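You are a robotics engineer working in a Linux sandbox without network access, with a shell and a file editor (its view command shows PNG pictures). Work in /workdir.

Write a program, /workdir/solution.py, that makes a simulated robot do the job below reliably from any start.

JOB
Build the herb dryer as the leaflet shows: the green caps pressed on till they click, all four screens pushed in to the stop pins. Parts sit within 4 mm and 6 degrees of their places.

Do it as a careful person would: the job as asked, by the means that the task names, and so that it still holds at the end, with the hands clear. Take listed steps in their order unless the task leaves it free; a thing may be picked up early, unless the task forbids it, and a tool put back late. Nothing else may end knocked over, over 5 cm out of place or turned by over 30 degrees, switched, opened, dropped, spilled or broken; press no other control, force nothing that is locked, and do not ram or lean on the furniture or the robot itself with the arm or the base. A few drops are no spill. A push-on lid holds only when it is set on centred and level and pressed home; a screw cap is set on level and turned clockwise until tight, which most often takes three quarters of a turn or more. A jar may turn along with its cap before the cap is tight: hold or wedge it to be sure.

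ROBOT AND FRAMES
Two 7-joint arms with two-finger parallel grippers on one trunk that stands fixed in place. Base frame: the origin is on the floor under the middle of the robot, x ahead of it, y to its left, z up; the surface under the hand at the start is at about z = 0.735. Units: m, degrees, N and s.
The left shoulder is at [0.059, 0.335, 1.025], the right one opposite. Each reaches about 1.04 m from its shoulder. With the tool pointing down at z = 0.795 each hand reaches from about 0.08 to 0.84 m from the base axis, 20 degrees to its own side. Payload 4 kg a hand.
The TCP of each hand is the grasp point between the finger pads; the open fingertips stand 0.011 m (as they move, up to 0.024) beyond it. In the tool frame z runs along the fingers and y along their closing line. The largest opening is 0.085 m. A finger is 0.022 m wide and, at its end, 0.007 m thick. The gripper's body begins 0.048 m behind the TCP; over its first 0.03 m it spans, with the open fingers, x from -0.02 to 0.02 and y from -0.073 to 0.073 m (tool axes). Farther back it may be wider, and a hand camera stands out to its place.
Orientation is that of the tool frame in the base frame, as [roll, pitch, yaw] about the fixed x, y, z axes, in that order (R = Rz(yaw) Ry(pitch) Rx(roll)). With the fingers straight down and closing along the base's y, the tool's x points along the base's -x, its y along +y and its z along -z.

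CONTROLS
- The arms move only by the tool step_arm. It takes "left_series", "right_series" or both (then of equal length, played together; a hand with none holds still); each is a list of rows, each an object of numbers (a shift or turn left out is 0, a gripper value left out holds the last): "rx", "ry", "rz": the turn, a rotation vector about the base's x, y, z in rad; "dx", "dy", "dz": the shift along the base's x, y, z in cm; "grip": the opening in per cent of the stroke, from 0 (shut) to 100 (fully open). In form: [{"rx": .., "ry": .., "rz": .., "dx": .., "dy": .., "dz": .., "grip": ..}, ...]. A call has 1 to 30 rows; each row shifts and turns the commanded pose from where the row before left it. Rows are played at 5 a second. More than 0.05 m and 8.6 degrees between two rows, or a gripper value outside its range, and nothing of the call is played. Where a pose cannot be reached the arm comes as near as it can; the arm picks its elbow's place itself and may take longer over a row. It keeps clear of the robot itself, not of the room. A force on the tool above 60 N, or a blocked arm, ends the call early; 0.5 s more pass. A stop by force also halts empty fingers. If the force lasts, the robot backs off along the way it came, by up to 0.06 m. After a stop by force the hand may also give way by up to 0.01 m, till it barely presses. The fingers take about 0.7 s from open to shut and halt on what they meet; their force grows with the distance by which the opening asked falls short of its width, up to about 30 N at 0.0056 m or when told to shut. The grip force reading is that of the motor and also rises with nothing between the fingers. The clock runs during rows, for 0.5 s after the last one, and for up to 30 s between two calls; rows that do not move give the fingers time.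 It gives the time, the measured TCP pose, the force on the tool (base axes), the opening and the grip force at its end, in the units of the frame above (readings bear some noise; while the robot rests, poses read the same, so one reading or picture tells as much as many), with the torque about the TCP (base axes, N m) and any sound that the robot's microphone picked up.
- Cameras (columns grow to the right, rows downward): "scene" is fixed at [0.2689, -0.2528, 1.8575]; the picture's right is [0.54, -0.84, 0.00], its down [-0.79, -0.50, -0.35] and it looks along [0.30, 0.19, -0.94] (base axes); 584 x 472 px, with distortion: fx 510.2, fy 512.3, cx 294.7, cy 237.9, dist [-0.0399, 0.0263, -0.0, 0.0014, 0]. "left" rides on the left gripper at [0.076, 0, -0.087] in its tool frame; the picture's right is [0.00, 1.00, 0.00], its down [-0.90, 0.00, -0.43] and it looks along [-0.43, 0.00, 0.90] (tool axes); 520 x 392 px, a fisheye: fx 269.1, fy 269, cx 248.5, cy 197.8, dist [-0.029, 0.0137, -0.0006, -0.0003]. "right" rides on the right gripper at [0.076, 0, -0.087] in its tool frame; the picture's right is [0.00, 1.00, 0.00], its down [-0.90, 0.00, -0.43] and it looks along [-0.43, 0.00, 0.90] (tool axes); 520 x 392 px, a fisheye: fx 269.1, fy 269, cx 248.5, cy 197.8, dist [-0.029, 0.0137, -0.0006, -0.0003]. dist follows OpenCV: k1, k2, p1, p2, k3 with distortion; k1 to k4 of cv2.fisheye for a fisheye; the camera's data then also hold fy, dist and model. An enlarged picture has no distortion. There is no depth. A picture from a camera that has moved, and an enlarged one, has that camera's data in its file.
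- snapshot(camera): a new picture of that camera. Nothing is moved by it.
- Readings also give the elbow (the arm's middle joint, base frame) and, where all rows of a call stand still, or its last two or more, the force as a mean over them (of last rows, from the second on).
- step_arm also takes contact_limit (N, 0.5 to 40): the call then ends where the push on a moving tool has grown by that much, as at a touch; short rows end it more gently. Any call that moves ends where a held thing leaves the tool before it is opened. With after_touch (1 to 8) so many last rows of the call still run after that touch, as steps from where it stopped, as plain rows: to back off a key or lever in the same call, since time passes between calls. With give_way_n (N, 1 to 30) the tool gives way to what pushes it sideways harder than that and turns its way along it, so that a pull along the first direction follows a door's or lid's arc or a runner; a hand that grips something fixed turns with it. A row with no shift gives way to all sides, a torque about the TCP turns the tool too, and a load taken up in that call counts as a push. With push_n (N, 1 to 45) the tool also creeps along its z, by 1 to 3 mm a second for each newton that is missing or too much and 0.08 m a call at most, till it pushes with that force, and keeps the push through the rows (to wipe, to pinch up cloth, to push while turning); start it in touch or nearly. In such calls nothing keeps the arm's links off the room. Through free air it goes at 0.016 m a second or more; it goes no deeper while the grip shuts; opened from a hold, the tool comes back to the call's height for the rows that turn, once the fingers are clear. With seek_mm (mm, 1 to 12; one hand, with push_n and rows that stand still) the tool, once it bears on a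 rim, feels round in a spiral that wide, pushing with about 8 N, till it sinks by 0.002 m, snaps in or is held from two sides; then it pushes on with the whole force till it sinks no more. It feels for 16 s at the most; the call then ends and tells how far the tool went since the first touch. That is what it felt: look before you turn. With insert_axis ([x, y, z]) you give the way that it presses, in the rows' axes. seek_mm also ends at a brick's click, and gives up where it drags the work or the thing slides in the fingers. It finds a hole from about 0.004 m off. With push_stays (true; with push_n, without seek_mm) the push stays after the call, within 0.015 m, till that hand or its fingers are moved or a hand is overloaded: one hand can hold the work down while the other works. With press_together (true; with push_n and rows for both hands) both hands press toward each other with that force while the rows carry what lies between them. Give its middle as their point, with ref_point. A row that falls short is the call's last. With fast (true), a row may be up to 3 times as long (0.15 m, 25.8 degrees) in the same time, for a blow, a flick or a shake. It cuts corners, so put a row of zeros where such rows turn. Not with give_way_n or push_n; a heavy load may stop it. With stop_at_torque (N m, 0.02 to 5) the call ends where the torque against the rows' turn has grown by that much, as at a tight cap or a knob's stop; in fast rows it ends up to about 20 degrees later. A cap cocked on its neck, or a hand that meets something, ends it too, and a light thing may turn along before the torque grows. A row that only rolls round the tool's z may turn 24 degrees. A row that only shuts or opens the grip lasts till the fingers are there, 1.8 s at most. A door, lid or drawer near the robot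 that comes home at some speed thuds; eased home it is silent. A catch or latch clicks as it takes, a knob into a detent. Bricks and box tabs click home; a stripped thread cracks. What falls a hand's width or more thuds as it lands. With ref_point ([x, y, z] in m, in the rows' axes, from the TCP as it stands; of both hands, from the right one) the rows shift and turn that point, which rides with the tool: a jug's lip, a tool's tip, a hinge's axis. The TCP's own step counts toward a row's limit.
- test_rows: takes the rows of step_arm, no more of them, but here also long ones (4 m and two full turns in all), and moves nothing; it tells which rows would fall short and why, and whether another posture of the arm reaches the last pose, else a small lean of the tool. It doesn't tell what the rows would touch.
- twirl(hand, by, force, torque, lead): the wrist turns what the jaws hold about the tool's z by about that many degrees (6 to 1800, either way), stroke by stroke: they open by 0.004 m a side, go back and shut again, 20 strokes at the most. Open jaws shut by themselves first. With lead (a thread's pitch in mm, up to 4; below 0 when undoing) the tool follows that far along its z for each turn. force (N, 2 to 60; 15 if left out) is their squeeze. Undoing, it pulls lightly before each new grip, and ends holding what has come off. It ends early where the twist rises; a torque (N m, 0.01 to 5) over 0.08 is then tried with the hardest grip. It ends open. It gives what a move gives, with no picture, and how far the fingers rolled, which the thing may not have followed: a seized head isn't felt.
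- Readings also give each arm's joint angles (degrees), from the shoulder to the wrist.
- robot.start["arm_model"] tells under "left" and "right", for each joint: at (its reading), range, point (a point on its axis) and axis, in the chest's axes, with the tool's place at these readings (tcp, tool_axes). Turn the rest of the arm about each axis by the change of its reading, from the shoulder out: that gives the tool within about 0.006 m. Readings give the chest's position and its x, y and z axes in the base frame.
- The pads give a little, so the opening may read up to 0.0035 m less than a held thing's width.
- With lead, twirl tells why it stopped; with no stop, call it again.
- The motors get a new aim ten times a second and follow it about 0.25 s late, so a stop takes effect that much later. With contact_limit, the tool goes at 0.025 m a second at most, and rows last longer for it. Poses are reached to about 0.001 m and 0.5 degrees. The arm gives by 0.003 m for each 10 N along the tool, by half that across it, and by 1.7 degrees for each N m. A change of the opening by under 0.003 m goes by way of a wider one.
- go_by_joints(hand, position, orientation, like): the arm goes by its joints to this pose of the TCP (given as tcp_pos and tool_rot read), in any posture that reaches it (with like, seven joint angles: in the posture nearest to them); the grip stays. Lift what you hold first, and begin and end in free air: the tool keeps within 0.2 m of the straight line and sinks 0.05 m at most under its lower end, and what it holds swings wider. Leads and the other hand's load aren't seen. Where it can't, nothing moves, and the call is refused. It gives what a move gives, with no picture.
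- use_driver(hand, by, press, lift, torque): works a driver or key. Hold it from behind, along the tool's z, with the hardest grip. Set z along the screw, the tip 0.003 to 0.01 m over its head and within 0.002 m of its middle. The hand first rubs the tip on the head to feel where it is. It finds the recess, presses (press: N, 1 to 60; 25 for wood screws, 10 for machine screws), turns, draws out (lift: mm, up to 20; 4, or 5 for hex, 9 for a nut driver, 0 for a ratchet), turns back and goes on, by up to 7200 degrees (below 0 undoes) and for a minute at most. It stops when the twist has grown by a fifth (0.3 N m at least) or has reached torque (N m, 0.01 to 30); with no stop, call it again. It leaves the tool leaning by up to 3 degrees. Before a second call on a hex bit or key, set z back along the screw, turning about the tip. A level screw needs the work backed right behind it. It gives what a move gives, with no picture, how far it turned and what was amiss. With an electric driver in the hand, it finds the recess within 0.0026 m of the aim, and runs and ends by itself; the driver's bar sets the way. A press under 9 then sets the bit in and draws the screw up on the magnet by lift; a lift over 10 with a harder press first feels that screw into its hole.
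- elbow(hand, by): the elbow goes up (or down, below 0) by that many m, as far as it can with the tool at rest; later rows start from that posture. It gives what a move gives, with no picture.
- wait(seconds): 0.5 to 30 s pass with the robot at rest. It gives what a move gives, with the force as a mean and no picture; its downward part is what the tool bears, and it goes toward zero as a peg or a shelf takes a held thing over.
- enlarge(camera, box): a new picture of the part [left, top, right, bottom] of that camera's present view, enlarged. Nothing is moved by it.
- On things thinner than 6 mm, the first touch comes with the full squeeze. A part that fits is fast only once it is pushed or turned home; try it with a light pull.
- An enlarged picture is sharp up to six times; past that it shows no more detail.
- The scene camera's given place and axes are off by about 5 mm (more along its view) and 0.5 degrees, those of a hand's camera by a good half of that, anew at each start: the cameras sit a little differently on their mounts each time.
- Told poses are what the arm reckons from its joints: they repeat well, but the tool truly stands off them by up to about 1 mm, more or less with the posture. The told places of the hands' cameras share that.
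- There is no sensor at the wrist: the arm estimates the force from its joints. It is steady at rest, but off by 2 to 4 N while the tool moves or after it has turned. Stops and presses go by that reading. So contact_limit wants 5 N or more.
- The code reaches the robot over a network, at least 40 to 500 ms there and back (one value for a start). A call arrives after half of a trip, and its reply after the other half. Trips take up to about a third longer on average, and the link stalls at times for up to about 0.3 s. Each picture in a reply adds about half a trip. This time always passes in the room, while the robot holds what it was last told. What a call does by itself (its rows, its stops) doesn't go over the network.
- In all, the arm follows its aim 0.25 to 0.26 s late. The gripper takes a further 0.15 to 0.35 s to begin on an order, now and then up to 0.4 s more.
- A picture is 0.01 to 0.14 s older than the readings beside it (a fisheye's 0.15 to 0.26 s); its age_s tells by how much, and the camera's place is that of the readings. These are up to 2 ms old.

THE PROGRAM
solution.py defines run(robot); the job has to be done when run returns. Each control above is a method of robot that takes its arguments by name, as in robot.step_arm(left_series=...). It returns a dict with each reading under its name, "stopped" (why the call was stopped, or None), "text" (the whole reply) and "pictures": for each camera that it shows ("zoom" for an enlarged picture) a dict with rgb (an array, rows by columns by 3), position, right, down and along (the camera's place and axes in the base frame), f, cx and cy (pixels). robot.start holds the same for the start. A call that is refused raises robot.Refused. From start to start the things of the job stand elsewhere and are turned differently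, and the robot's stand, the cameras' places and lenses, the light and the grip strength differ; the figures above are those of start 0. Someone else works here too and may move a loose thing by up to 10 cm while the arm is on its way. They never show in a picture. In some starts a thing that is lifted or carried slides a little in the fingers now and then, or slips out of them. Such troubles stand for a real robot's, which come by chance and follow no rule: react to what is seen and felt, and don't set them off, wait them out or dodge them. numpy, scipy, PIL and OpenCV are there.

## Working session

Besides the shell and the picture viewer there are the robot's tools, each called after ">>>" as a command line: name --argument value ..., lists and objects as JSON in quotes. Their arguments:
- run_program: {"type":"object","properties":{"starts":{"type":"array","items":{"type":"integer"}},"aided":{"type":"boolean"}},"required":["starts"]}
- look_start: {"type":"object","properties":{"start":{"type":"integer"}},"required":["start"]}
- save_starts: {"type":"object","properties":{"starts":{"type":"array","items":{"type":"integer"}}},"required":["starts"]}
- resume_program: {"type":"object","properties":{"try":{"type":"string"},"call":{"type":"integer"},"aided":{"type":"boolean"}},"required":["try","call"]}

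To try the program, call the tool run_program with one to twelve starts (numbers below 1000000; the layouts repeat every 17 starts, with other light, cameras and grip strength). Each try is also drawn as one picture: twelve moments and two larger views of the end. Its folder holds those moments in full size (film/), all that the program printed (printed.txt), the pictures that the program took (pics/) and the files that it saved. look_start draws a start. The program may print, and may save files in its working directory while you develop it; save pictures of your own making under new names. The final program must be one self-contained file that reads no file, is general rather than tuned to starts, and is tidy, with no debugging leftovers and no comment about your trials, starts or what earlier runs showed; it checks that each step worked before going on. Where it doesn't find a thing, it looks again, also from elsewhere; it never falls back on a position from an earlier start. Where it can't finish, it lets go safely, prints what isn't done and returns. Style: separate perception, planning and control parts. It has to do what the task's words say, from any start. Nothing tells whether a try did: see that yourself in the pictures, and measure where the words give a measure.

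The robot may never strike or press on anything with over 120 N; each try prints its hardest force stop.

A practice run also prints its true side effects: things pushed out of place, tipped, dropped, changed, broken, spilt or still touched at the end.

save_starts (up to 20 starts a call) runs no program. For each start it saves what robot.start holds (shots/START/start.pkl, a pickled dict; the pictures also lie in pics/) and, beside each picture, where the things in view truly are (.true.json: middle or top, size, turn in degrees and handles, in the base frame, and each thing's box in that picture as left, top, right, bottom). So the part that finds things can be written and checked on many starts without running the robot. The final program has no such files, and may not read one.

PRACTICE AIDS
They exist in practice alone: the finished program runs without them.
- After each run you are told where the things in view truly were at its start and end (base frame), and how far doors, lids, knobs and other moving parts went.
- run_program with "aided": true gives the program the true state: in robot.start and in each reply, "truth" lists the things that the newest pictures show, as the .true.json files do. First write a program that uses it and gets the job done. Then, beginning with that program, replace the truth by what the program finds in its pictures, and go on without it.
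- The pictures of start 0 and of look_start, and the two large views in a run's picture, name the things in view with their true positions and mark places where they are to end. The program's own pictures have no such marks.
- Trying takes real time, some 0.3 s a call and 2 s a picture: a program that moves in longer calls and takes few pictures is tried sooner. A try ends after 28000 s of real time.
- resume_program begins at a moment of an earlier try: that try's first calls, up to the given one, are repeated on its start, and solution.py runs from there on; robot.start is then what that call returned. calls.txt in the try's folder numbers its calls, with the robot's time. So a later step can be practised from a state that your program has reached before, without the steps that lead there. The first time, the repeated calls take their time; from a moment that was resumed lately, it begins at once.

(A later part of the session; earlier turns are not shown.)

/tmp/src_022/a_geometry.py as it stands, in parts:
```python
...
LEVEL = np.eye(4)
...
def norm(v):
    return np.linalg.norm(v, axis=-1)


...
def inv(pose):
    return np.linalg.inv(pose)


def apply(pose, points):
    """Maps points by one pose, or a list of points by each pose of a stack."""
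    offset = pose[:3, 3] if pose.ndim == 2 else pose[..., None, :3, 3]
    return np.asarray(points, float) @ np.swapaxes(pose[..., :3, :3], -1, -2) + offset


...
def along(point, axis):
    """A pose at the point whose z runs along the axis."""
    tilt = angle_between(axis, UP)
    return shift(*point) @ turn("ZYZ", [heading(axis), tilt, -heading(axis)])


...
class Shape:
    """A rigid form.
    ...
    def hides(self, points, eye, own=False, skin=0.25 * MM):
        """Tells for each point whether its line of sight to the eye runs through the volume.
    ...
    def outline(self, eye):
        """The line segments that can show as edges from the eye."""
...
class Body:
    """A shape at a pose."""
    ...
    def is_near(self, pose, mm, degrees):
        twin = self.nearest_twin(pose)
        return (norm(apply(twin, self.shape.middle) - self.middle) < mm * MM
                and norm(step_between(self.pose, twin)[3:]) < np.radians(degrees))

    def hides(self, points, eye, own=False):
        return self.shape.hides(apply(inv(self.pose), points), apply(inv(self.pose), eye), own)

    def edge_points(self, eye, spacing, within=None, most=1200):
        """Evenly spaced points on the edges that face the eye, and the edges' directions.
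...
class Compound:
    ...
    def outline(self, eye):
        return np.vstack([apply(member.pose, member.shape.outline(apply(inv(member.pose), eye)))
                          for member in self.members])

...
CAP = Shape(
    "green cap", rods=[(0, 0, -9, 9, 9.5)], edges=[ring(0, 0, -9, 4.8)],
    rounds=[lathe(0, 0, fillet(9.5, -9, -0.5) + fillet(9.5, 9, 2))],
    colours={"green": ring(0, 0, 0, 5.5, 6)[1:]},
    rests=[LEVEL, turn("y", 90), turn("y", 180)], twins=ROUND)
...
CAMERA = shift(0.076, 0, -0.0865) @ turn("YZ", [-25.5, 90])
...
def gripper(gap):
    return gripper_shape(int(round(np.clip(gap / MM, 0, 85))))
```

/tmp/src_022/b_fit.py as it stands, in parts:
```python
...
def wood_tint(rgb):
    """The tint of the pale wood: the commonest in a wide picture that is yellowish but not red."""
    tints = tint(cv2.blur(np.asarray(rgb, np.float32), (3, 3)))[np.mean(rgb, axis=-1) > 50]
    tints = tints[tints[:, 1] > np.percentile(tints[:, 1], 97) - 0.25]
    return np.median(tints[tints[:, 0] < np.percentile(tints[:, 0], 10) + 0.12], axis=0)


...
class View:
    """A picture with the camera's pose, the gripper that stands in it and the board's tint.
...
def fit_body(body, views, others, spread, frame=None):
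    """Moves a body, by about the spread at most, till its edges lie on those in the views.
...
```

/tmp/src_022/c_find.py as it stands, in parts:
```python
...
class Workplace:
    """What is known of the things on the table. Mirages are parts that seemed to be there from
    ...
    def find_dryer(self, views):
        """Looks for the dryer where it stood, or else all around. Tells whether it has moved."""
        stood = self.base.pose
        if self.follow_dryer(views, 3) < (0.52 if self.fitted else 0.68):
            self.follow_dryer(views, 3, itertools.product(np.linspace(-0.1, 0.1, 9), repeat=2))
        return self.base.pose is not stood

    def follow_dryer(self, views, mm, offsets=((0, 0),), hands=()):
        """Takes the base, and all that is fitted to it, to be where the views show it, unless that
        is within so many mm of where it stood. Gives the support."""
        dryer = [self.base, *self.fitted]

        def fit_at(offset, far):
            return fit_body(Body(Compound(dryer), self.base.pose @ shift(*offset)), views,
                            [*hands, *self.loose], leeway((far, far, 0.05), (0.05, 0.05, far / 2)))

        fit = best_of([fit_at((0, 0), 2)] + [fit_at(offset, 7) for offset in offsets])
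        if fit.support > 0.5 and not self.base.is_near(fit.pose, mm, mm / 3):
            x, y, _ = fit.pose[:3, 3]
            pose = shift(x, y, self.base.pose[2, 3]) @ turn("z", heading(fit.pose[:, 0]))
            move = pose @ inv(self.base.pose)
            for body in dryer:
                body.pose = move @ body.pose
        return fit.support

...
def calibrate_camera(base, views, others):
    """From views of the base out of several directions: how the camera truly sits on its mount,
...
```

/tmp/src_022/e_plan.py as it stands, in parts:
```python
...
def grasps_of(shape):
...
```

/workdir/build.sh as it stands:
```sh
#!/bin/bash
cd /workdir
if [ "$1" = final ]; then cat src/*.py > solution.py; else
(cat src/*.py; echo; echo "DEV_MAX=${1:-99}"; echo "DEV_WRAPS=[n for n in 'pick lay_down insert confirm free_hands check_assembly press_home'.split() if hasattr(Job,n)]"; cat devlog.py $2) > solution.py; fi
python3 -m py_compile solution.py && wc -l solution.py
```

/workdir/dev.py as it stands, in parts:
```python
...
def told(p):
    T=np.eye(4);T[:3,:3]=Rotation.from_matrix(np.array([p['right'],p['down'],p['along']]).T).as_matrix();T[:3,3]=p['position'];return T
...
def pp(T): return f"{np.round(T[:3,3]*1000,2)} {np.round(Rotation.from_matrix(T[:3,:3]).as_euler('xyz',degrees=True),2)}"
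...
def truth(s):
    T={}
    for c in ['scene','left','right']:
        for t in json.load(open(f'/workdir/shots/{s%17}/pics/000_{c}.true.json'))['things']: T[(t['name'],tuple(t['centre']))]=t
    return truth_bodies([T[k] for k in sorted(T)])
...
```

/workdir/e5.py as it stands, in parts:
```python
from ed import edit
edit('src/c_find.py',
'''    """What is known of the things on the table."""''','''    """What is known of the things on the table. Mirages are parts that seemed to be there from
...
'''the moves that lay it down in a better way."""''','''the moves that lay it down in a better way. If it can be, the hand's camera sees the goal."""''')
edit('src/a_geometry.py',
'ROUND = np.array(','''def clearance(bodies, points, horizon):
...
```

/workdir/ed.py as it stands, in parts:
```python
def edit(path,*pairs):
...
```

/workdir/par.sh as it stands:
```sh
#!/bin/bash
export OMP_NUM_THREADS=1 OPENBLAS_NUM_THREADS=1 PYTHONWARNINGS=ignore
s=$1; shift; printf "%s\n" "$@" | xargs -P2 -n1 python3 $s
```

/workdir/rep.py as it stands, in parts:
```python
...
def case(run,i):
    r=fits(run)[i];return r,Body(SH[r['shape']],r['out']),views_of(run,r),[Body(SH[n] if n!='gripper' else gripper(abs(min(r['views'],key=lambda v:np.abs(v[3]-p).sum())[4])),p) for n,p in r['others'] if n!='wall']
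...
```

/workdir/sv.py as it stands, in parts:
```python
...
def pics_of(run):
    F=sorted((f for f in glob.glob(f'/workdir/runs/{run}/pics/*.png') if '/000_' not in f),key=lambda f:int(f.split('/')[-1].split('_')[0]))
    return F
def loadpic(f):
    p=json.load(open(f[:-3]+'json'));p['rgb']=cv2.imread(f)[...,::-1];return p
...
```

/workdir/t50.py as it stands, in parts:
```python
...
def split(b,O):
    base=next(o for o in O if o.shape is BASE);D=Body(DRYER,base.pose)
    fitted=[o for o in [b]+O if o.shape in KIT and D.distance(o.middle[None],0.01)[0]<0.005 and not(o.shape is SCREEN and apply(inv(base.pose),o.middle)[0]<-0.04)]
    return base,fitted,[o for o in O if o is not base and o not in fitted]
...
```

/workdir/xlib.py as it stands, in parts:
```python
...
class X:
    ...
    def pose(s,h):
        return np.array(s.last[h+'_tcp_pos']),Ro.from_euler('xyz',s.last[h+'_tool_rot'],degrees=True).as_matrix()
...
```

```bash
cd /workdir && python3 - <<'E'
from ed import edit
edit('src/c_find.py','if self.follow_dryer(views, 3) <','if self.follow_dryer(views, 5) <','self.follow_dryer(views, 3, itertools','self.follow_dryer(views, 5, itertools','is_near(fit.pose, mm, mm / 3)','is_near(fit.pose, mm, min(mm / 3, 1))')
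E
awk -F'[[ ]' '($2>=312 && $2<=325) || ($2>=556 && $2<=569) || ($2>=594 && $2<=612)' runs/023_start56/log.txt | grep -v "    fit" | cut -c1-210
```

```text
[312 656s]   > r go_by_joints (561.1 -158.5 1005.7) F(0 -0 -1) gap36.4
[313 659s]   > r go_by_joints (471.7 -439.9 813.0) F(0 0 -3) gap36.4
[316 665s]   > r go_by_joints (403.7 -497.2 836.9) F(0 1 -4) gap36.4
[319 673s]   > r go_by_joints (440.4 -503.4 822.1) F(-0 3 -3) gap36.4
[321 675s] INSPECT -> (392.2 -445.8 745.4)(-7.9 12.5 -117.6)
[321 675s] NEXT_TRANSFER 
[321 675s] NEXT_TRANSFER -> right 15v/-118>0/-90 area247 cost6.7 (-0.0 0.0 19.7)(180.0 0.0 180.0)
[321 675s] PICK 
[322 682s]   > r rows1(0.0 0.0 0.0) grip41 (440.3 -503.3 822.1) F(-1 2 -3) gap35.2
[323 686s]   > r go_by_joints (393.5 -462.2 807.8) F(1 -0 -2) gap35.2
[325 687s]   fit #303 green cap s0.45 (391.9 -448.6 745.4)(7.9 -12.5 62.1) d(-0.3 -2.8 -0.0)(-0.0 -0.0 -0.3)
[325 687s] SETBACK in pick the green cap is not where it was
[325 687s] FREE_HANDS 
[325 687s] SURVEY 
[556 1146s]   > l go_by_joints (517.0 403.2 845.9) F(-0 -1 1) gap35.2
[559 1151s]   > l go_by_joints (521.8 386.3 849.2) F(-0 0 -1) gap35.2
[561 1153s] INSPECT -> (522.5 377.3 743.3)(0.0 0.0 -0.1)
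[561 1153s] NEXT_TRANSFER 
[561 1153s] NEXT_TRANSFER -> left 15v/-90>15v/-150 area264 cost6.2 (-3.6 0.0 18.5)(180.0 15.0 180.0)
[561 1153s] PICK 
[562 1158s]   > l rows1(0.0 0.0 0.0) grip41 (521.9 386.6 849.1) F(-0 0 -2) gap35.2
[563 1160s]   > l go_by_joints (522.5 361.5 804.8) F(0 1 -2) gap35.2
[565 1161s]   fit #589 green cap s0.98 (522.5 375.0 743.3)(-0.0 -0.0 89.9) d(0.0 -2.3 -0.0)(0.0 -0.0 0.0)
[566 1163s]   > l rows3(0.9 2.0 -17.4) contact_limit=7.0 (523.1 363.9 787.6) F(0 0 2) gap35.2
[567 1165s]   > l rows7(0.1 7.0 -26.0) contact_limit=7.0 (523.7 369.7 769.6) F(-0 -1 1) gap35.2 stopped in row 7 (left hand): the force on the tool changed by as much as was asked; the commanded pose now lies o
[568 1167s]   > l rows3(-0.2 1.3 -7.9) contact_limit=7.0 (524.1 369.5 769.5) F(-1 -0 0) gap35.2 stopped in row 3 (left hand): the force on the tool changed by as much as was asked; the commanded pose now lies o
[569 1168s]   > l rows4(-0.6 -10.2 35.7) (522.9 358.9 804.8) F(-0 1 1) gap35.2
[569 1168s] SETBACK in pick the hand met something on its way to the green cap
[569 1168s] FREE_HANDS 
[569 1168s] SURVEY 
[596 1232s]   > l go_by_joints (493.7 370.4 847.4) F(-1 -0 1) gap85.3
[598 1234s] INSPECT -> (522.2 377.7 743.3)(0.0 0.0 -0.1)
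[598 1234s] NEXT_TRANSFER 
[598 1234s] NEXT_TRANSFER -> left 0/90>0/45 area287 cost6.6 (-0.0 0.0 17.5)(180.0 0.0 180.0)
[598 1234s] PICK 
[599 1240s]   > l rows1(0.0 0.0 0.0) grip41 (493.7 370.5 847.4) F(-1 -0 2) gap35.6
[600 1244s]   > l go_by_joints (522.3 378.2 805.6) F(-1 -0 -0) gap35.6
[602 1245s]   fit #618 green cap s0.94 (521.3 377.8 743.3)(-0.0 -0.0 -90.0) d(-0.9 0.1 -0.0)(-0.0 0.0 0.0)
[603 1247s]   > l rows4(0.0 -0.3 -18.1) contact_limit=7.0 (522.4 377.1 787.6) F(-0 0 2) gap35.6
[604 1250s]   > l rows7(-0.0 0.1 -27.0) contact_limit=7.0 (521.6 377.4 760.6) F(1 -1 -1) gap35.6
[605 1252s]   > l rows1(0.0 0.0 0.0) grip0 (522.0 377.4 760.2) F(-0 -1 -2) gap18.8
[607 1255s]   > l rows8(0.2 0.0 45.0) (521.8 377.4 805.5) F(0 1 -4) gap18.8
[607 1255s] MEASURE_LOAD 
[609 1257s] MEASURE_LOAD -> mid(521.1 377.7 788.1) tilt0.5 slid(-0.3 0.1 0.0)(0.1 0.2 0.0) s1.00
[610 1261s]   > l go_by_joints (582.1 206.4 984.9) F(-0 1 -2) gap18.8
[611 1263s]   > l go_by_joints (570.7 45.9 988.4) F(-0 1 -1) gap18.8
[611 1263s] SNAP_ON 
[611 1263s] INSERT 
[611 1263s] POST_WATCHER 
[612 1267s]   > r go_by_joints (421.8 -241.6 1079.7) F(-3 -1 -2) gap85.3
```

```bash
cd /workdir && awk -F'[[ ]' '($2==321)' runs/023_start56/log.txt | tail -12 | cut -c1-150;  awk -F'[[ ]' '($2>=426 && $2<=474)' runs/023_start56/log.txt | grep -E "INSPECT ->|NEXT_TRANSFER ->|\]   fit|MEASURE_LOAD ->" | cut -c1-170; python3 rep.py 023_start56 302 303
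```

```text
[321 675s]     fit #295 green cap s0.67 (392.4 -447.4 743.8)(-15.3 89.1 74.4) d(-0.0 0.4 -0.0)(0.8 -0.4 29.8)
[321 675s]     fit #296 green cap s0.67 (392.4 -447.4 743.8)(-0.0 89.3 89.8) d(-0.0 0.4 -0.0)(0.7 -0.0 -0.1)
[321 675s]     fit #297 green cap s0.67 (392.4 -447.4 743.8)(13.8 89.4 103.7) d(-0.0 0.5 -0.0)(0.5 0.3 -30.1)
[321 675s]     fit #298 green cap s0.39 (394.0 -446.9 746.0)(-11.3 73.6 160.3) d(1.7 0.9 2.3)(8.4 14.2 21.5)
[321 675s]     fit #299 green cap s0.73 (392.2 -445.8 742.8)(-7.9 12.5 -117.6) d(0.0 -0.0 -0.0)(-0.1 0.8 0.2)
[321 675s]     fit #300 green cap s0.43 (392.2 -445.5 741.9)(-172.6 -12.9 62.4) d(-0.0 0.3 -1.0)(-0.0 0.2 0.0)
[321 675s]     fit #301 green cap s0.71 (392.2 -445.8 742.8)(14.7 1.4 0.2) d(-0.0 -0.0 0.0)(-0.0 0.1 0.0)
[321 675s]     fit #302 green cap s0.44 (392.2 -445.5 741.9)(165.3 -1.4 -179.8) d(-0.0 0.3 -1.0)(-0.0 0.1 0.0)
[321 675s] INSPECT -> (392.2 -445.8 745.4)(-7.9 12.5 -117.6)
[321 675s] NEXT_TRANSFER 
[321 675s] NEXT_TRANSFER -> right 15v/-118>0/-90 area247 cost6.7 (-0.0 0.0 19.7)(180.0 0.0 180.0)
[321 675s] PICK 
[442 922s] INSPECT -> (393.0 -448.0 743.8)(-178.8 -90.0 -91.6)
[442 922s] NEXT_TRANSFER -> right 15v/-90>75^/90 area182 cost11.3 (19.0 0.0 10.1)(180.0 -75.0 180.0)
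[447 936s]   fit #467 green cap s0.79 (392.7 -448.7 743.8)(-173.8 -90.0 -96.5) d(-0.3 -0.7 -0.0)(0.0 -0.0 0.1)
[454 947s] MEASURE_LOAD -> mid(391.9 -448.5 788.6) tilt90.5 slid(-0.5 0.3 -0.2)(-0.1 -0.2 0.0) s0.96
[464 970s] MEASURE_LOAD -> mid(570.9 -115.7 970.0) tilt0.6 slid(-1.3 -0.3 -0.1)(-0.0 -0.1 0.0) s0.95
[471 980s] MEASURE_LOAD -> mid(569.9 -114.4 942.6) tilt0.4 slid(-1.1 -0.2 0.1)(0.0 -0.0 -0.0) s0.94
```

View /tmp/o.png

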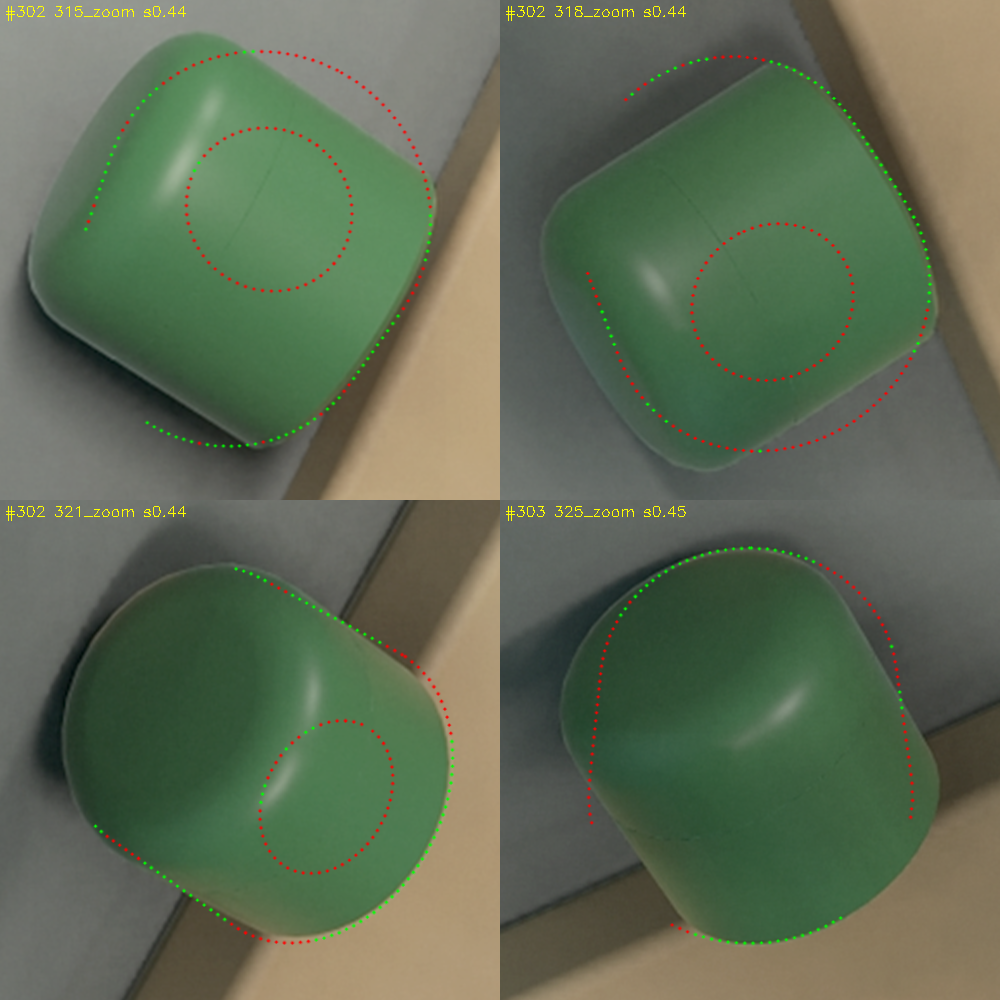

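```bash
cd /workdir && cat > t55.py <<'E'
from rep import *
for i in (302,303,296):
    r,b,V,O=case('023_start56',i)
    for v in V:
        p,t=b.edge_points(v.eye,0.0005,v.contains)
        print(i,v.tag,len(p),[(o.shape.name,int(o.hides(p,v.eye).sum())) for o in O+[v.hand] if o.hides(p,v.eye).any()])
E
python3 t55.py; awk -F'[[ ]' '($2>=315 && $2<=321)' runs/023_start56/log.txt | grep "fit" | sort -k8 -r | awk '{print $1,$4,$7,$8,$9,$10,$11,$12}' | sort -k3 -r | head -14; python3 rep.py 023_start56 296 299
```

```text
302 315_zoom 196 [('table', 26)]
302 318_zoom 197 [('table', 22)]
302 321_zoom 200 [('table', 46)]
303 325_zoom 113 []
296 315_zoom 159 []
296 318_zoom 159 []
296 321_zoom 200 []
[318 #284 s0.94 (392.4 -447.9 743.8)(178.3 -90.0 -89.4)
[318 #281 s0.90 (392.4 -447.8 743.6)(179.5 -89.0 -90.5)
[318 #283 s0.90 (392.4 -447.8 743.6)(170.4 -89.0 -81.4)
[318 #285 s0.90 (392.3 -447.7 743.8)(178.0 -90.0 -88.3)
[318 #278 s0.79 (392.4 -447.4 743.7)(15.7 89.4 105.1)
[318 #280 s0.79 (392.4 -447.4 743.7)(0.3 89.4 89.6)
[318 #277 s0.79 (392.4 -447.4 743.7)(0.3 89.4 89.6)
[318 #276 s0.79 (392.4 -447.4 743.7)(-14.4 89.3 74.8)
[318 #282 s0.78 (392.4 -447.4 743.7)(15.7 89.4 105.0)
[321 #299 s0.73 (392.2 -445.8 742.8)(-7.9 12.5 -117.6)
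[321 #286 s0.72 (392.2 -445.8 742.8)(14.7 1.2 0.2)
[321 #291 s0.72 (392.2 -445.8 742.8)(-7.2 13.0 -117.6)
[321 #292 s0.71 (392.2 -445.8 742.9)(5.6 13.9 -61.7)
[321 #301 s0.71 (392.2 -445.8 742.8)(14.7 1.4 0.2)
```

View /tmp/o.png

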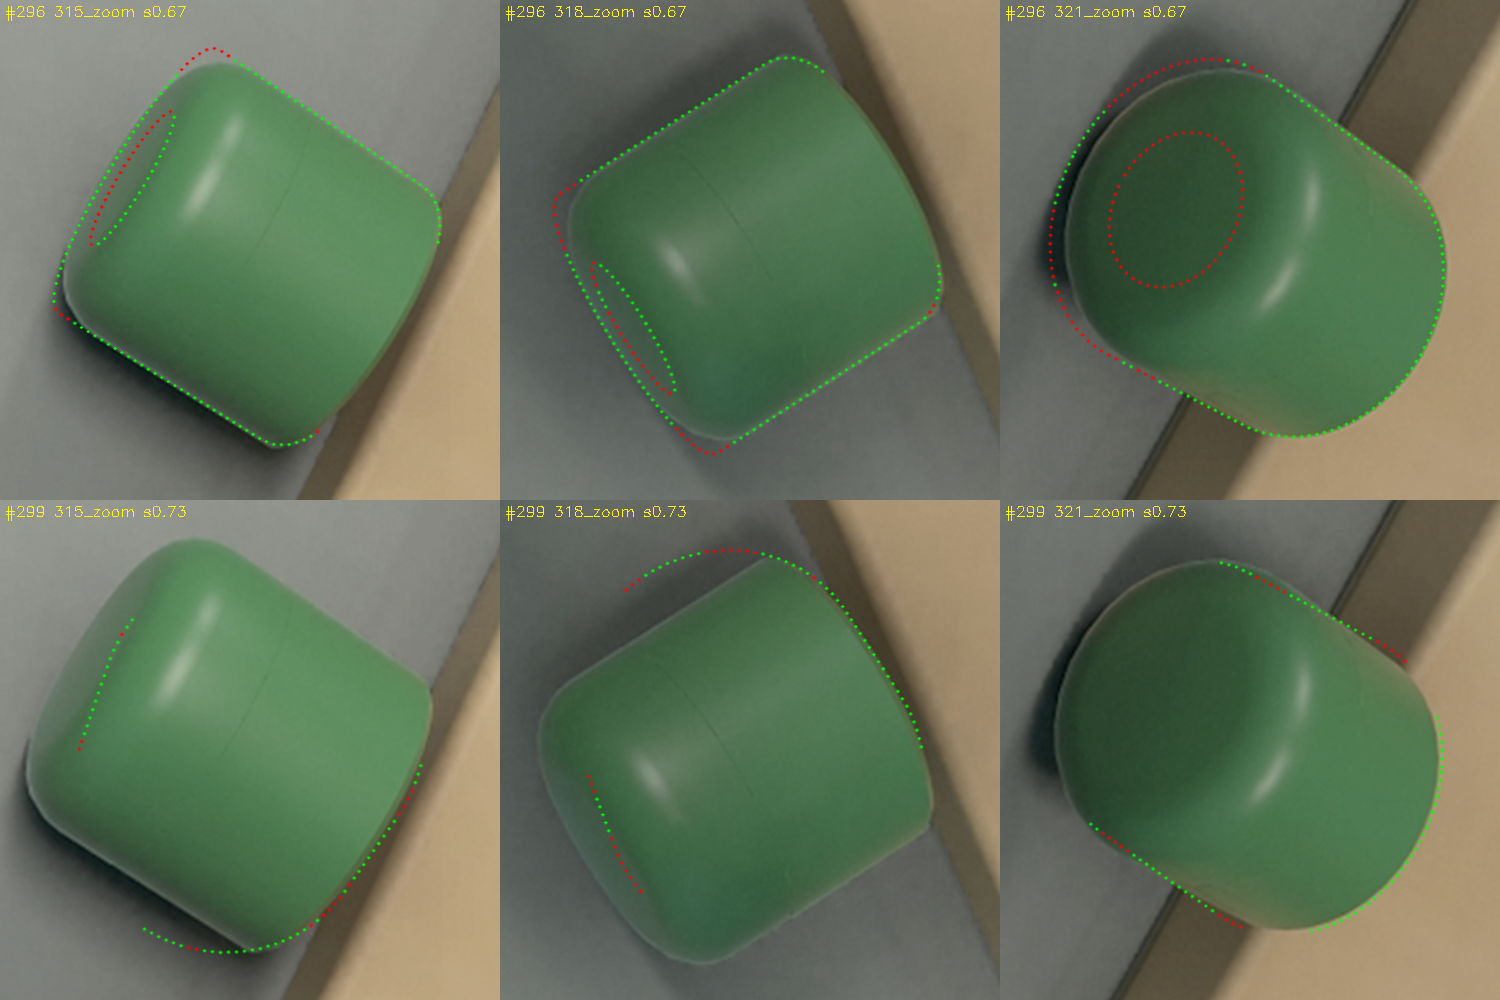

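```bash
cd /workdir && cat > t55.py <<'E'
from rep import *
from scipy.spatial import ConvexHull
print(cv2.__version__)
for i in (299,296,303):
    r,b,V,O=case('023_start56',i)
    for v in V:
        eye=apply(inv(b.pose),v.eye);vertices=CAP.rounds[0]
        local = apply(inv(along(eye, vertices.mean(0) - eye)), vertices)
        flat = (1000 * local[:, :2] / local[:, 2:]).astype(np.float32)
        h=cv2.convexHull(flat, returnPoints=False)[:,0];h2=ConvexHull(flat).vertices
        seg=CAP.outline(eye)[48:];mid=seg.mean(1)
        p,t=b.edge_points(v.eye,0.0005);p2,t=b.edge_points(v.eye,0.0005,v.contains)
        print(i,v.tag,len(h),len(h2),cv2.contourArea(flat[h]),cv2.contourArea(flat[h2]),CAP.hides(mid,eye,True).sum(),len(p),len(p2),[(o.shape.name,int(o.hides(p,v.eye).sum())) for o in O+[v.hand] if o.hides(p,v.eye).any()])
E
python3 t55.py
```

```text
4.12.0
299 315_zoom 54 54 10780.490685354514 10780.49068535451 21 88 88 [('table', 25)]
299 318_zoom 54 54 11023.063319308494 11023.063319308498 22 90 90 [('table', 24)]
299 321_zoom 58 58 11691.280281910762 11691.280281910762 10 132 132 [('table', 46)]
296 315_zoom 66 66 11255.809138778532 11255.809138778532 16 159 159 []
296 318_zoom 66 66 11305.63150124652 11305.631501246522 16 159 159 []
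296 321_zoom 58 58 11992.893977040996 11992.893977040994 0 200 200 []
303 325_zoom 56 56 15127.559424283127 15127.559424283127 15 113 113 []
```

```bash
cd /workdir && cat > t56.py <<'E'
from rep import *
import re,dev
NEW=Shape("green cap",rods=[(0,0,-9,7,9.5),(0,0,6,9,7.7)])
OLD=CAP.rods.copy()
if sys.argv[1]=='g':
    a=grasps_of(CAP);CAP.rods=NEW.rods;del CAP.surface;grasps_of.cache_clear();b=grasps_of(CAP)
    print(len(a),len(b))
    for g in a:
        m=[h for h in b if np.allclose(h.pose,g.pose)];t=np.degrees(np.arctan2(g.pose[0,2],-g.pose[2,2]))
        if not m or abs(t)<1: print(round(t),g.area,round(g.span,1),round(g.cost,1),m and (m[0].area,round(m[0].span,1),round(m[0].cost,1)))
    sys.exit()
for run in sys.argv[1:]:
    L=open(f'/workdir/runs/{run}/log.txt').read().split('\n');last=None;out={}
    for l in L:
        m=re.search(r'fit #(\d+) (\w+)',l)
        if m: last=int(m.group(1)) if m.group(2)=='green' else None
        kind='pick' if m and last and ']   fit' in l else 'held' if 'MEASURE_LOAD ->' in l and last else 'insp' if 'INSPECT ->' in l and last else None
        if not kind: continue
        r,b,V,O=case(run,last);res=[]
        for rods in (OLD,NEW.rods):
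            CAP.rods=rods;res.append(fit_body(Body(CAP,r['pose']),V,O,r['spread'],r['frame']))
        out.setdefault(kind,[]).append(f"{res[0].support*100:.0f}>{res[1].support*100:.0f}"+(f"({d:.1f})" if (d:=norm((res[0].pose-res[1].pose)[:3,3])*1e3)>0.5 else ''))
    for k in out: print(run,k,*out[k],flush=True)
E
python3 t56.py g; ./par.sh t56.py 023_start56 023_start53 019_start23 019_start44 019_start34 019_start48
```

```text
190 184
0 342 16.0 2.4 (np.int64(334), np.float64(14.0), np.float64(2.7))
0 287 12.0 3.1 (np.int64(279), np.float64(10.0), np.float64(3.6))
0 247 10.0 3.7 (np.int64(239), np.float64(8.0), np.float64(4.4))
0 209 8.0 4.6 []
45 168 7.8 5.0 []
30 161 6.4 5.8 []
0 266 11.0 3.4 (np.int64(258), np.float64(9.0), np.float64(3.9))
0 190 7.0 5.2 []
-30 161 6.4 5.8 []
-45 168 7.8 5.0 []
023_start53 insp 98>99 97>98 93>95 98>98 87>88 86>87 89>89
023_start53 pick 99>99 100>99 100>100 99>99 74>76 90>90 62>52(2.3) 64>77(0.7)
023_start53 held 99>99 50>50 87>87 91>92 74>74 81>83 98>98 64>64 60>58 92>93 61>61 64>64
023_start56 insp 44>44 99>99 79>73 97>98 73>88(2.2) 89>91
023_start56 pick 45>40(0.5) 98>98 79>80 99>99 98>99 94>96 97>97 98>99 96>96 98>99
023_start56 held 97>96 73>75 77>76 76>76 69>67 66>66 56>56 96>97 88>88 90>89 99>99 0>0 0>0 0>0 0>0 0>0 100>100 93>88 85>86
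019_start23 insp 91>94 100>100 98>99 99>99
019_start23 pick 100>100 100>100 98>98 100>100
019_start23 held 99>98 76>71 82>82 83>85 86>86 99>99 80>80 84>82 98>98 97>97 88>88 89>89 80>80 80>80
019_start44 insp 98>99 100>99 97>98 100>100
019_start44 pick 97>97 81>82 97>98 99>99 91>92 80>83 95>95 92>92
019_start44 held 100>100 59>59 47>64(1.7) 93>93 65>55(1.4) 60>57 65>62 72>71 97>98 71>69 63>61 100>100 0>0 100>100 100>100
019_start34 insp 95>95 91>91 98>99 99>100 92>94
019_start34 pick 95>95 97>97 100>100 99>99 98>99 95>94 93>93 90>93 95>93
019_start34 held 91>91 97>97 92>92 69>75 69>78 56>64 96>97 64>67 64>63 91>92 83>82 75>73 100>100 71>71 0>94(0.7) 98>97 71>72 66>66
019_start48 insp 97>97 99>96 100>99 98>99
019_start48 pick 99>99 99>99 100>100 84>86 95>95 94>94 91>93 92>93
019_start48 held 100>100 74>70 76>72 98>97 93>93 83>84 86>87 86>87 100>100 67>68 65>65 98>98 80>80 77>77 77>77
```

```bash
cd /workdir && sed -i 's/rods=\[(0,0,-9,7,9.5),(0,0,6,9,7.7)\]/rods=[(0,0,-9,8.2,9.5),(0,0,8,9,8.5)]/' t56.py && python3 t56.py g; ./par.sh t56.py 023_start56 023_start53 019_start44 019_start34; awk -F'[[ ]' '($2>=860)' runs/023_start53/log.txt | grep -E "\]   fit|FIT_PART|ENTERED s|LINE_UP ->" | cut -c1-190
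```

```text
190 188
0 342 16.0 2.4 (np.int64(340), np.float64(15.0), np.float64(2.5))
0 287 12.0 3.1 (np.int64(286), np.float64(12.0), np.float64(3.1))
0 247 10.0 3.7 (np.int64(245), np.float64(9.0), np.float64(4.0))
0 209 8.0 4.6 (np.int64(207), np.float64(7.0), np.float64(5.0))
30 161 6.4 5.8 []
0 266 11.0 3.4 (np.int64(264), np.float64(10.0), np.float64(3.6))
0 190 7.0 5.2 (np.int64(190), np.float64(7.0), np.float64(5.2))
-30 161 6.4 5.8 []
023_start53 insp 98>98 97>98 93>95 98>98 87>87 86>87 89>89
023_start53 pick 99>99 100>99 100>100 99>99 74>75 90>90 62>61 64>78(0.7)
023_start53 held 99>99 50>50 87>87 91>92 74>73 81>82 98>98 64>64 60>60 92>93 61>61 64>64
023_start56 insp 44>42 99>99 79>75 97>98 73>88(2.2) 89>91
023_start56 pick 45>40(0.6) 98>98 79>79 99>99 98>99 94>96 97>97 98>99 96>96 98>99
023_start56 held 97>96 73>75 77>77 76>76 69>69 66>66 56>56 96>97 88>88 90>89 99>99 0>0 0>0 0>0 0>0 0>0 100>100 93>90 85>87
019_start44 insp 98>99 100>99 97>98 100>100
019_start44 pick 97>97 81>82 97>98 99>99 91>92 80>79 95>95 92>92
019_start44 held 100>100 59>59 47>48 93>93 65>60 60>57 65>62 72>69 97>98 71>71 63>62 100>100 0>0 100>100 100>100
019_start34 insp 95>95 91>94 98>98 99>100 92>94
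019_start34 pick 95>95 97>97 100>100 99>99 98>99 95>94 93>93 90>93 95>94
019_start34 held 91>91 97>97 92>92 69>75 69>78 56>64 96>95 64>64 64>63 91>91 83>81 75>75 100>100 71>71 0>93(0.7) 98>97 71>72 66>66
[873 1873s] LINE_UP -> (1.3 0.2 0.5) (2.0 -1.2 2.5) (1.6 0.9 -0.0)
[873 1873s]   fit #881 side frame s0.72 (671.7 -66.8 751.4)(-0.3 1.2 -0.2) d(0.8 -0.4 -0.1)(0.0 1.2 -0.0)
[873 1873s]   fit #882 side frame s0.62 (674.0 94.0 753.2)(0.8 0.3 179.7) d(0.7 -0.6 1.7)(-0.2 -0.3 -0.2)
[873 1873s]   fit #883 top rail s0.80 (721.1 16.0 924.6)(-0.3 -1.6 -0.5) d(-0.5 1.4 2.4)(-0.2 -1.6 0.1)
[873 1873s]   fit #884 top rail s0.81 (624.8 15.7 924.2)(-0.2 -0.9 -0.2) d(-0.3 0.6 2.0)(-0.2 -0.9 -0.6)
[873 1873s]   fit #885 green cap s0.74 (721.4 -67.0 938.6)(-0.3 0.0 0.1) d(0.6 -2.5 1.4)(-0.3 0.0 0.0)
[873 1873s]   fit #886 green cap s0.90 (722.1 95.3 938.9)(-0.1 0.2 0.1) d(1.9 -1.3 1.7)(-0.1 0.2 -0.0)
[873 1873s]   fit #887 green cap s0.62 (625.2 -66.9 939.1)(0.3 0.6 0.1) d(1.5 -2.6 1.9)(0.3 0.6 -0.0)
[873 1873s]   fit #888 green cap s0.64 (625.0 96.2 939.2)(-0.5 -0.2 0.1) d(0.8 0.4 2.0)(-0.5 -0.2 0.0)
[873 1873s]   fit #889 stop pin s0.67 (723.3 -21.6 754.4)(-0.4 -0.2 0.1) d(2.9 -0.0 1.1)(-0.3 0.1 0.0)
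[873 1873s]   fit #890 stop pin s0.76 (722.6 49.1 755.1)(-0.4 0.3 0.1) d(1.7 0.3 1.9)(-0.1 -0.1 -0.0)
[873 1873s]   fit #891 screen s0.81 (667.7 12.2 780.9)(0.1 0.3 -0.3) d(-0.1 -2.2 1.9)(0.1 0.3 -0.0)
[873 1873s]   fit #892 screen s0.69 (669.0 15.0 812.0)(-0.3 0.3 -0.5) d(1.3 -2.1 1.1)(-0.3 0.3 -0.3)
[873 1873s]   fit #893 screen s0.74 (668.2 13.2 844.8)(0.2 0.2 -0.3) d(0.4 -2.0 1.9)(0.2 0.2 -0.1)
[873 1873s]   fit #894 screen s0.69 (668.3 17.2 877.6)(0.3 -0.1 -0.6) d(0.5 2.1 2.6)(0.3 -0.1 -0.4)
[873 1873s] FIT_PART ===== left side frame
[886 1911s] LINE_UP -> (3.8 0.2 0.9) (1.9 -1.1 3.3) (3.1 -1.2 0.3)
[886 1911s] MEASURE_ENTERED -> seen=True (672.8 94.3 752.1)(0.1 -0.4 180.0) ENTERED seated=True off(-0.3 -0.9 0.6)(-0.1 0.4 0.2)
[886 1911s] FIT_PART ===== right cap of the rear rail
[898 1939s] LINE_UP -> (1.1 0.4 0.2) (0.3 0.5 0.8) (-0.9 -1.1 -1.3)
[898 1939s] MEASURE_ENTERED -> seen=True (719.1 -63.9 937.2)(-0.0 0.1 -0.1) ENTERED seated=True off(1.6 -0.2 0.0)(-0.0 0.1 0.0)
[898 1939s] FIT_PART ===== right cap of the front rail
[912 1973s] LINE_UP -> (0.3 -0.2 0.1) (0.3 0.2 -0.2) (-0.3 -0.0 -1.2)
[912 1973s] MEASURE_ENTERED -> seen=True (622.9 -64.7 936.9)(-0.1 -0.3 -0.0) ENTERED seated=True off(0.1 -0.2 -0.3)(-0.1 -0.3 0.0)
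[912 1973s] FIT_PART ===== left cap of the front rail
[924 2002s] LINE_UP -> (0.4 -0.1 0.2) (0.9 0.8 -0.7) (-0.8 -0.8 -1.6)
[924 2002s] MEASURE_ENTERED -> seen=True (623.3 96.9 937.3)(-0.2 -0.7 -0.0) ENTERED seated=True off(-0.2 -0.2 0.1)(-0.2 -0.7 -0.0)
[924 2002s] FIT_PART ===== right stop pin
[937 2035s] LINE_UP -> (0.2 -1.1 1.5) (-0.2 1.1 0.8) None
[937 2035s] MEASURE_ENTERED -> seen=True (717.0 -16.6 756.3)(0.4 0.7 0.2) ENTERED seated=True off(-1.0 -0.3 3.0)(1.6 0.8 -0.0)
[937 2035s] FIT_PART ===== screen 2
[953 2075s] LINE_UP -> (0.2 -0.1 0.8) (-1.8 -0.5 -2.6) (1.6 0.5 0.6)
[953 2075s] MEASURE_ENTERED -> seen=True (667.3 16.8 810.4)(0.1 0.4 -0.3) ENTERED seated=True off(-0.5 2.1 -0.6)(0.1 0.4 -0.1)
[953 2075s] FIT_PART ===== screen 3
[967 2117s] LINE_UP -> (0.4 -0.5 0.3) (-2.2 -0.7 -2.6) (1.8 1.2 0.5)
[967 2117s] MEASURE_ENTERED -> seen=True (667.2 15.7 842.6)(0.0 0.2 -0.4) ENTERED seated=True off(-0.6 0.7 -0.4)(0.0 0.2 -0.2)
[967 2117s] FIT_PART ===== screen 4
[980 2148s] LINE_UP -> (1.1 -0.9 2.3) (0.3 0.3 0.1) (-1.1 0.6 -1.3)
[980 2148s] MEASURE_ENTERED -> seen=True (666.5 16.1 875.2)(-0.3 -0.2 -0.9) ENTERED seated=True off(-1.3 0.3 0.2)(-0.3 -0.2 -0.7)
```

```bash
cd /workdir && python3 - <<'E'
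from ed import edit
edit('src/a_geometry.py','"green cap", rods=[(0, 0, -9, 9, 9.5)],','"green cap", rods=[(0, 0, -9, 8.2, 9.5), (0, 0, 8, 9, 8.5)],')
E
cat > t57.py <<'E'
from sv import *
import dev
run=sys.argv[1];n=int(run.split('start')[1]);F=pics_of(run);base=truth(n)[0]
bt=wood_tint(cv2.imread(f'/workdir/runs/{run}/pics/000_left.png')[...,::-1])
Z=[f for f in F if 'zoom' in f][:11]
def mk(f,m=LEVEL): p=loadpic(f);v=View(p,told(p)@m,Body(gripper(0.085),told(p)@inv(CAMERA)),bt);v.tag=f.split('/')[-1];return v
O=Workplace(base.pose).loose
ls=dev.least_squares
def spy(*a,**k):
    r=ls(*a,**k);print(' cost',round(r.cost,1),'sd',np.round(np.sqrt(np.diag(inv(r.jac.T@r.jac)))*1e3,1));print(np.round(r.fun.reshape(-1,6),1));return r
dev.least_squares=spy
for fs in (Z[:4],Z[4:8],Z[:4]+Z[8:],Z[4:]):
    r=calibrate_camera(base,[mk(f) for f in fs],O)
    print([f.split('/')[-1][:3] for f in fs],r and (pp(r[0]),pp(r[1])))
for f in Z: v=mk(f);print(v.tag,pp(v.pose))
E
python3 t57.py 023_start53
```

```text
 cost 29.0 sd [0.4 0.4 0.5 0.9 1.1 1.4 0.3 0.3 0.5 1.5]
[[ 0.4 -0.6 -1.1 -0.4 -0.2  0.1]
 [ 0.4  0.1  1.6 -1.9  0.6 -0.1]
 [ 1.1 -0.1  6.2  1.   0.8 -0.8]
 [ 0.3 -1.9 -2.5 -0.   1.3  0. ]
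 [-2.9  1.8 -3.1  0.5  1.8  0.7]]
['007', '011', '017', '022'] None
 cost 41.8 sd [0.4 0.6 0.3 1.1 1.2 1.5 0.3 0.3 0.4 1.5]
[[ 0.3  0.1 -1.7  0.2 -0.9 -0.1]
 [-6.1  0.3  7.5 -0.2  3.5 -0.8]
 [ 0.5  1.6 -0.3 -0.2  1.9 -0.1]
 [ 0.5 -0.8 -1.7  0.5  3.3  1.1]
 [ 0.8 -0.5 -0.1 -3.6  2.  -0.3]]
['030', '040', '044', '049'] None
 cost 82.5 sd [0.4 0.3 0.4 0.7 1.  1.  0.3 0.2 0.4 1.2]
[[  0.4  -0.6  -1.1  -0.5  -0.2  -0.1]
 [  1.    0.2   3.4  -1.7   0.5  -0.3]
 [  1.4  -0.2   8.    1.2   1.2  -1.7]
 [  0.9  -2.2  -0.6  -0.5   0.8  -0.8]
 [ -2.5   1.6  -1.4   0.5   1.6   0.5]
 [ -1.7   6.  -11.7   0.5   3.7   1.6]
 [  1.7  -2.3   3.3  -1.6   1.6   0.6]
 [ -1.9  -0.4  -2.7  -1.5   0.3  -1. ]]
['007', '011', '017', '022', '054', '081', '086'] ('[ 1.17 -1.77 -3.35] [-0.2  -0.08 -0.05]', '[669.41  16.08 768.95] [-0.    0.    0.01]')
 cost 144.9 sd [0.4 0.5 0.4 1.1 1.1 1.  0.3 0.2 0.5 1.3]
[[  0.3  -0.2  -1.6  -0.3  -0.9   0.6]
 [ -4.4   0.8   8.4  -0.2   0.4  -1.1]
 [  2.4   1.9  -3.2  -1.6   2.8  -0.6]
 [  4.4   0.1  -2.    1.2   0.5   0.9]
 [  0.3   1.2  -1.7  -5.8   4.9   2.2]
 [-10.    0.4   0.2  -7.8  -2.4  -6.5]
 [  2.9  -5.1   9.7  -1.9   1.    0.9]
 [ -3.9  -5.1   2.2   0.3   2.2  -0.3]]
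['030', '040', '044', '049', '054', '081', '086'] None
007_zoom.png [ 619.    42.4 1043.4] [167.33  12.08 149.91]
011_zoom.png [670.5 185.3 990.4] [-171.6   -32.28 -126.5 ]
017_zoom.png [449.1  13.2 941.3] [119.1  -22.97  70.37]
022_zoom.png [ 584.4 -136.5  989.8] [ 145.73   31.93 -156.31]
030_zoom.png [542.6 233.1 886.8] [119.59 -51.6   -5.74]
040_zoom.png [ 641.1  -34.5 1043.8] [178.85   0.06 -30.16]
044_zoom.png [520.6 102.3 990.7] [133.01 -17.62  35.31]
049_zoom.png [ 756.3 -133.8  990.9] [145.65  32.1  -96.13]
054_zoom.png [ 559.5 -175.8  942.5] [119.18  23.07 169.5 ]
081_zoom.png [ 553.3   78.2 1140.2] [153.94  21.53 117.65]
086_zoom.png [ 424.3 -127.6  990.8] [102.45   0.01 120.24]
```

```bash
cd /workdir && awk 'length>100{print FILENAME": "FNR}' src/*.py; ./build.sh 99; rm -rf /tmp/src_024; cp -r src /tmp/src_024
```

```text
2618 solution.py
```

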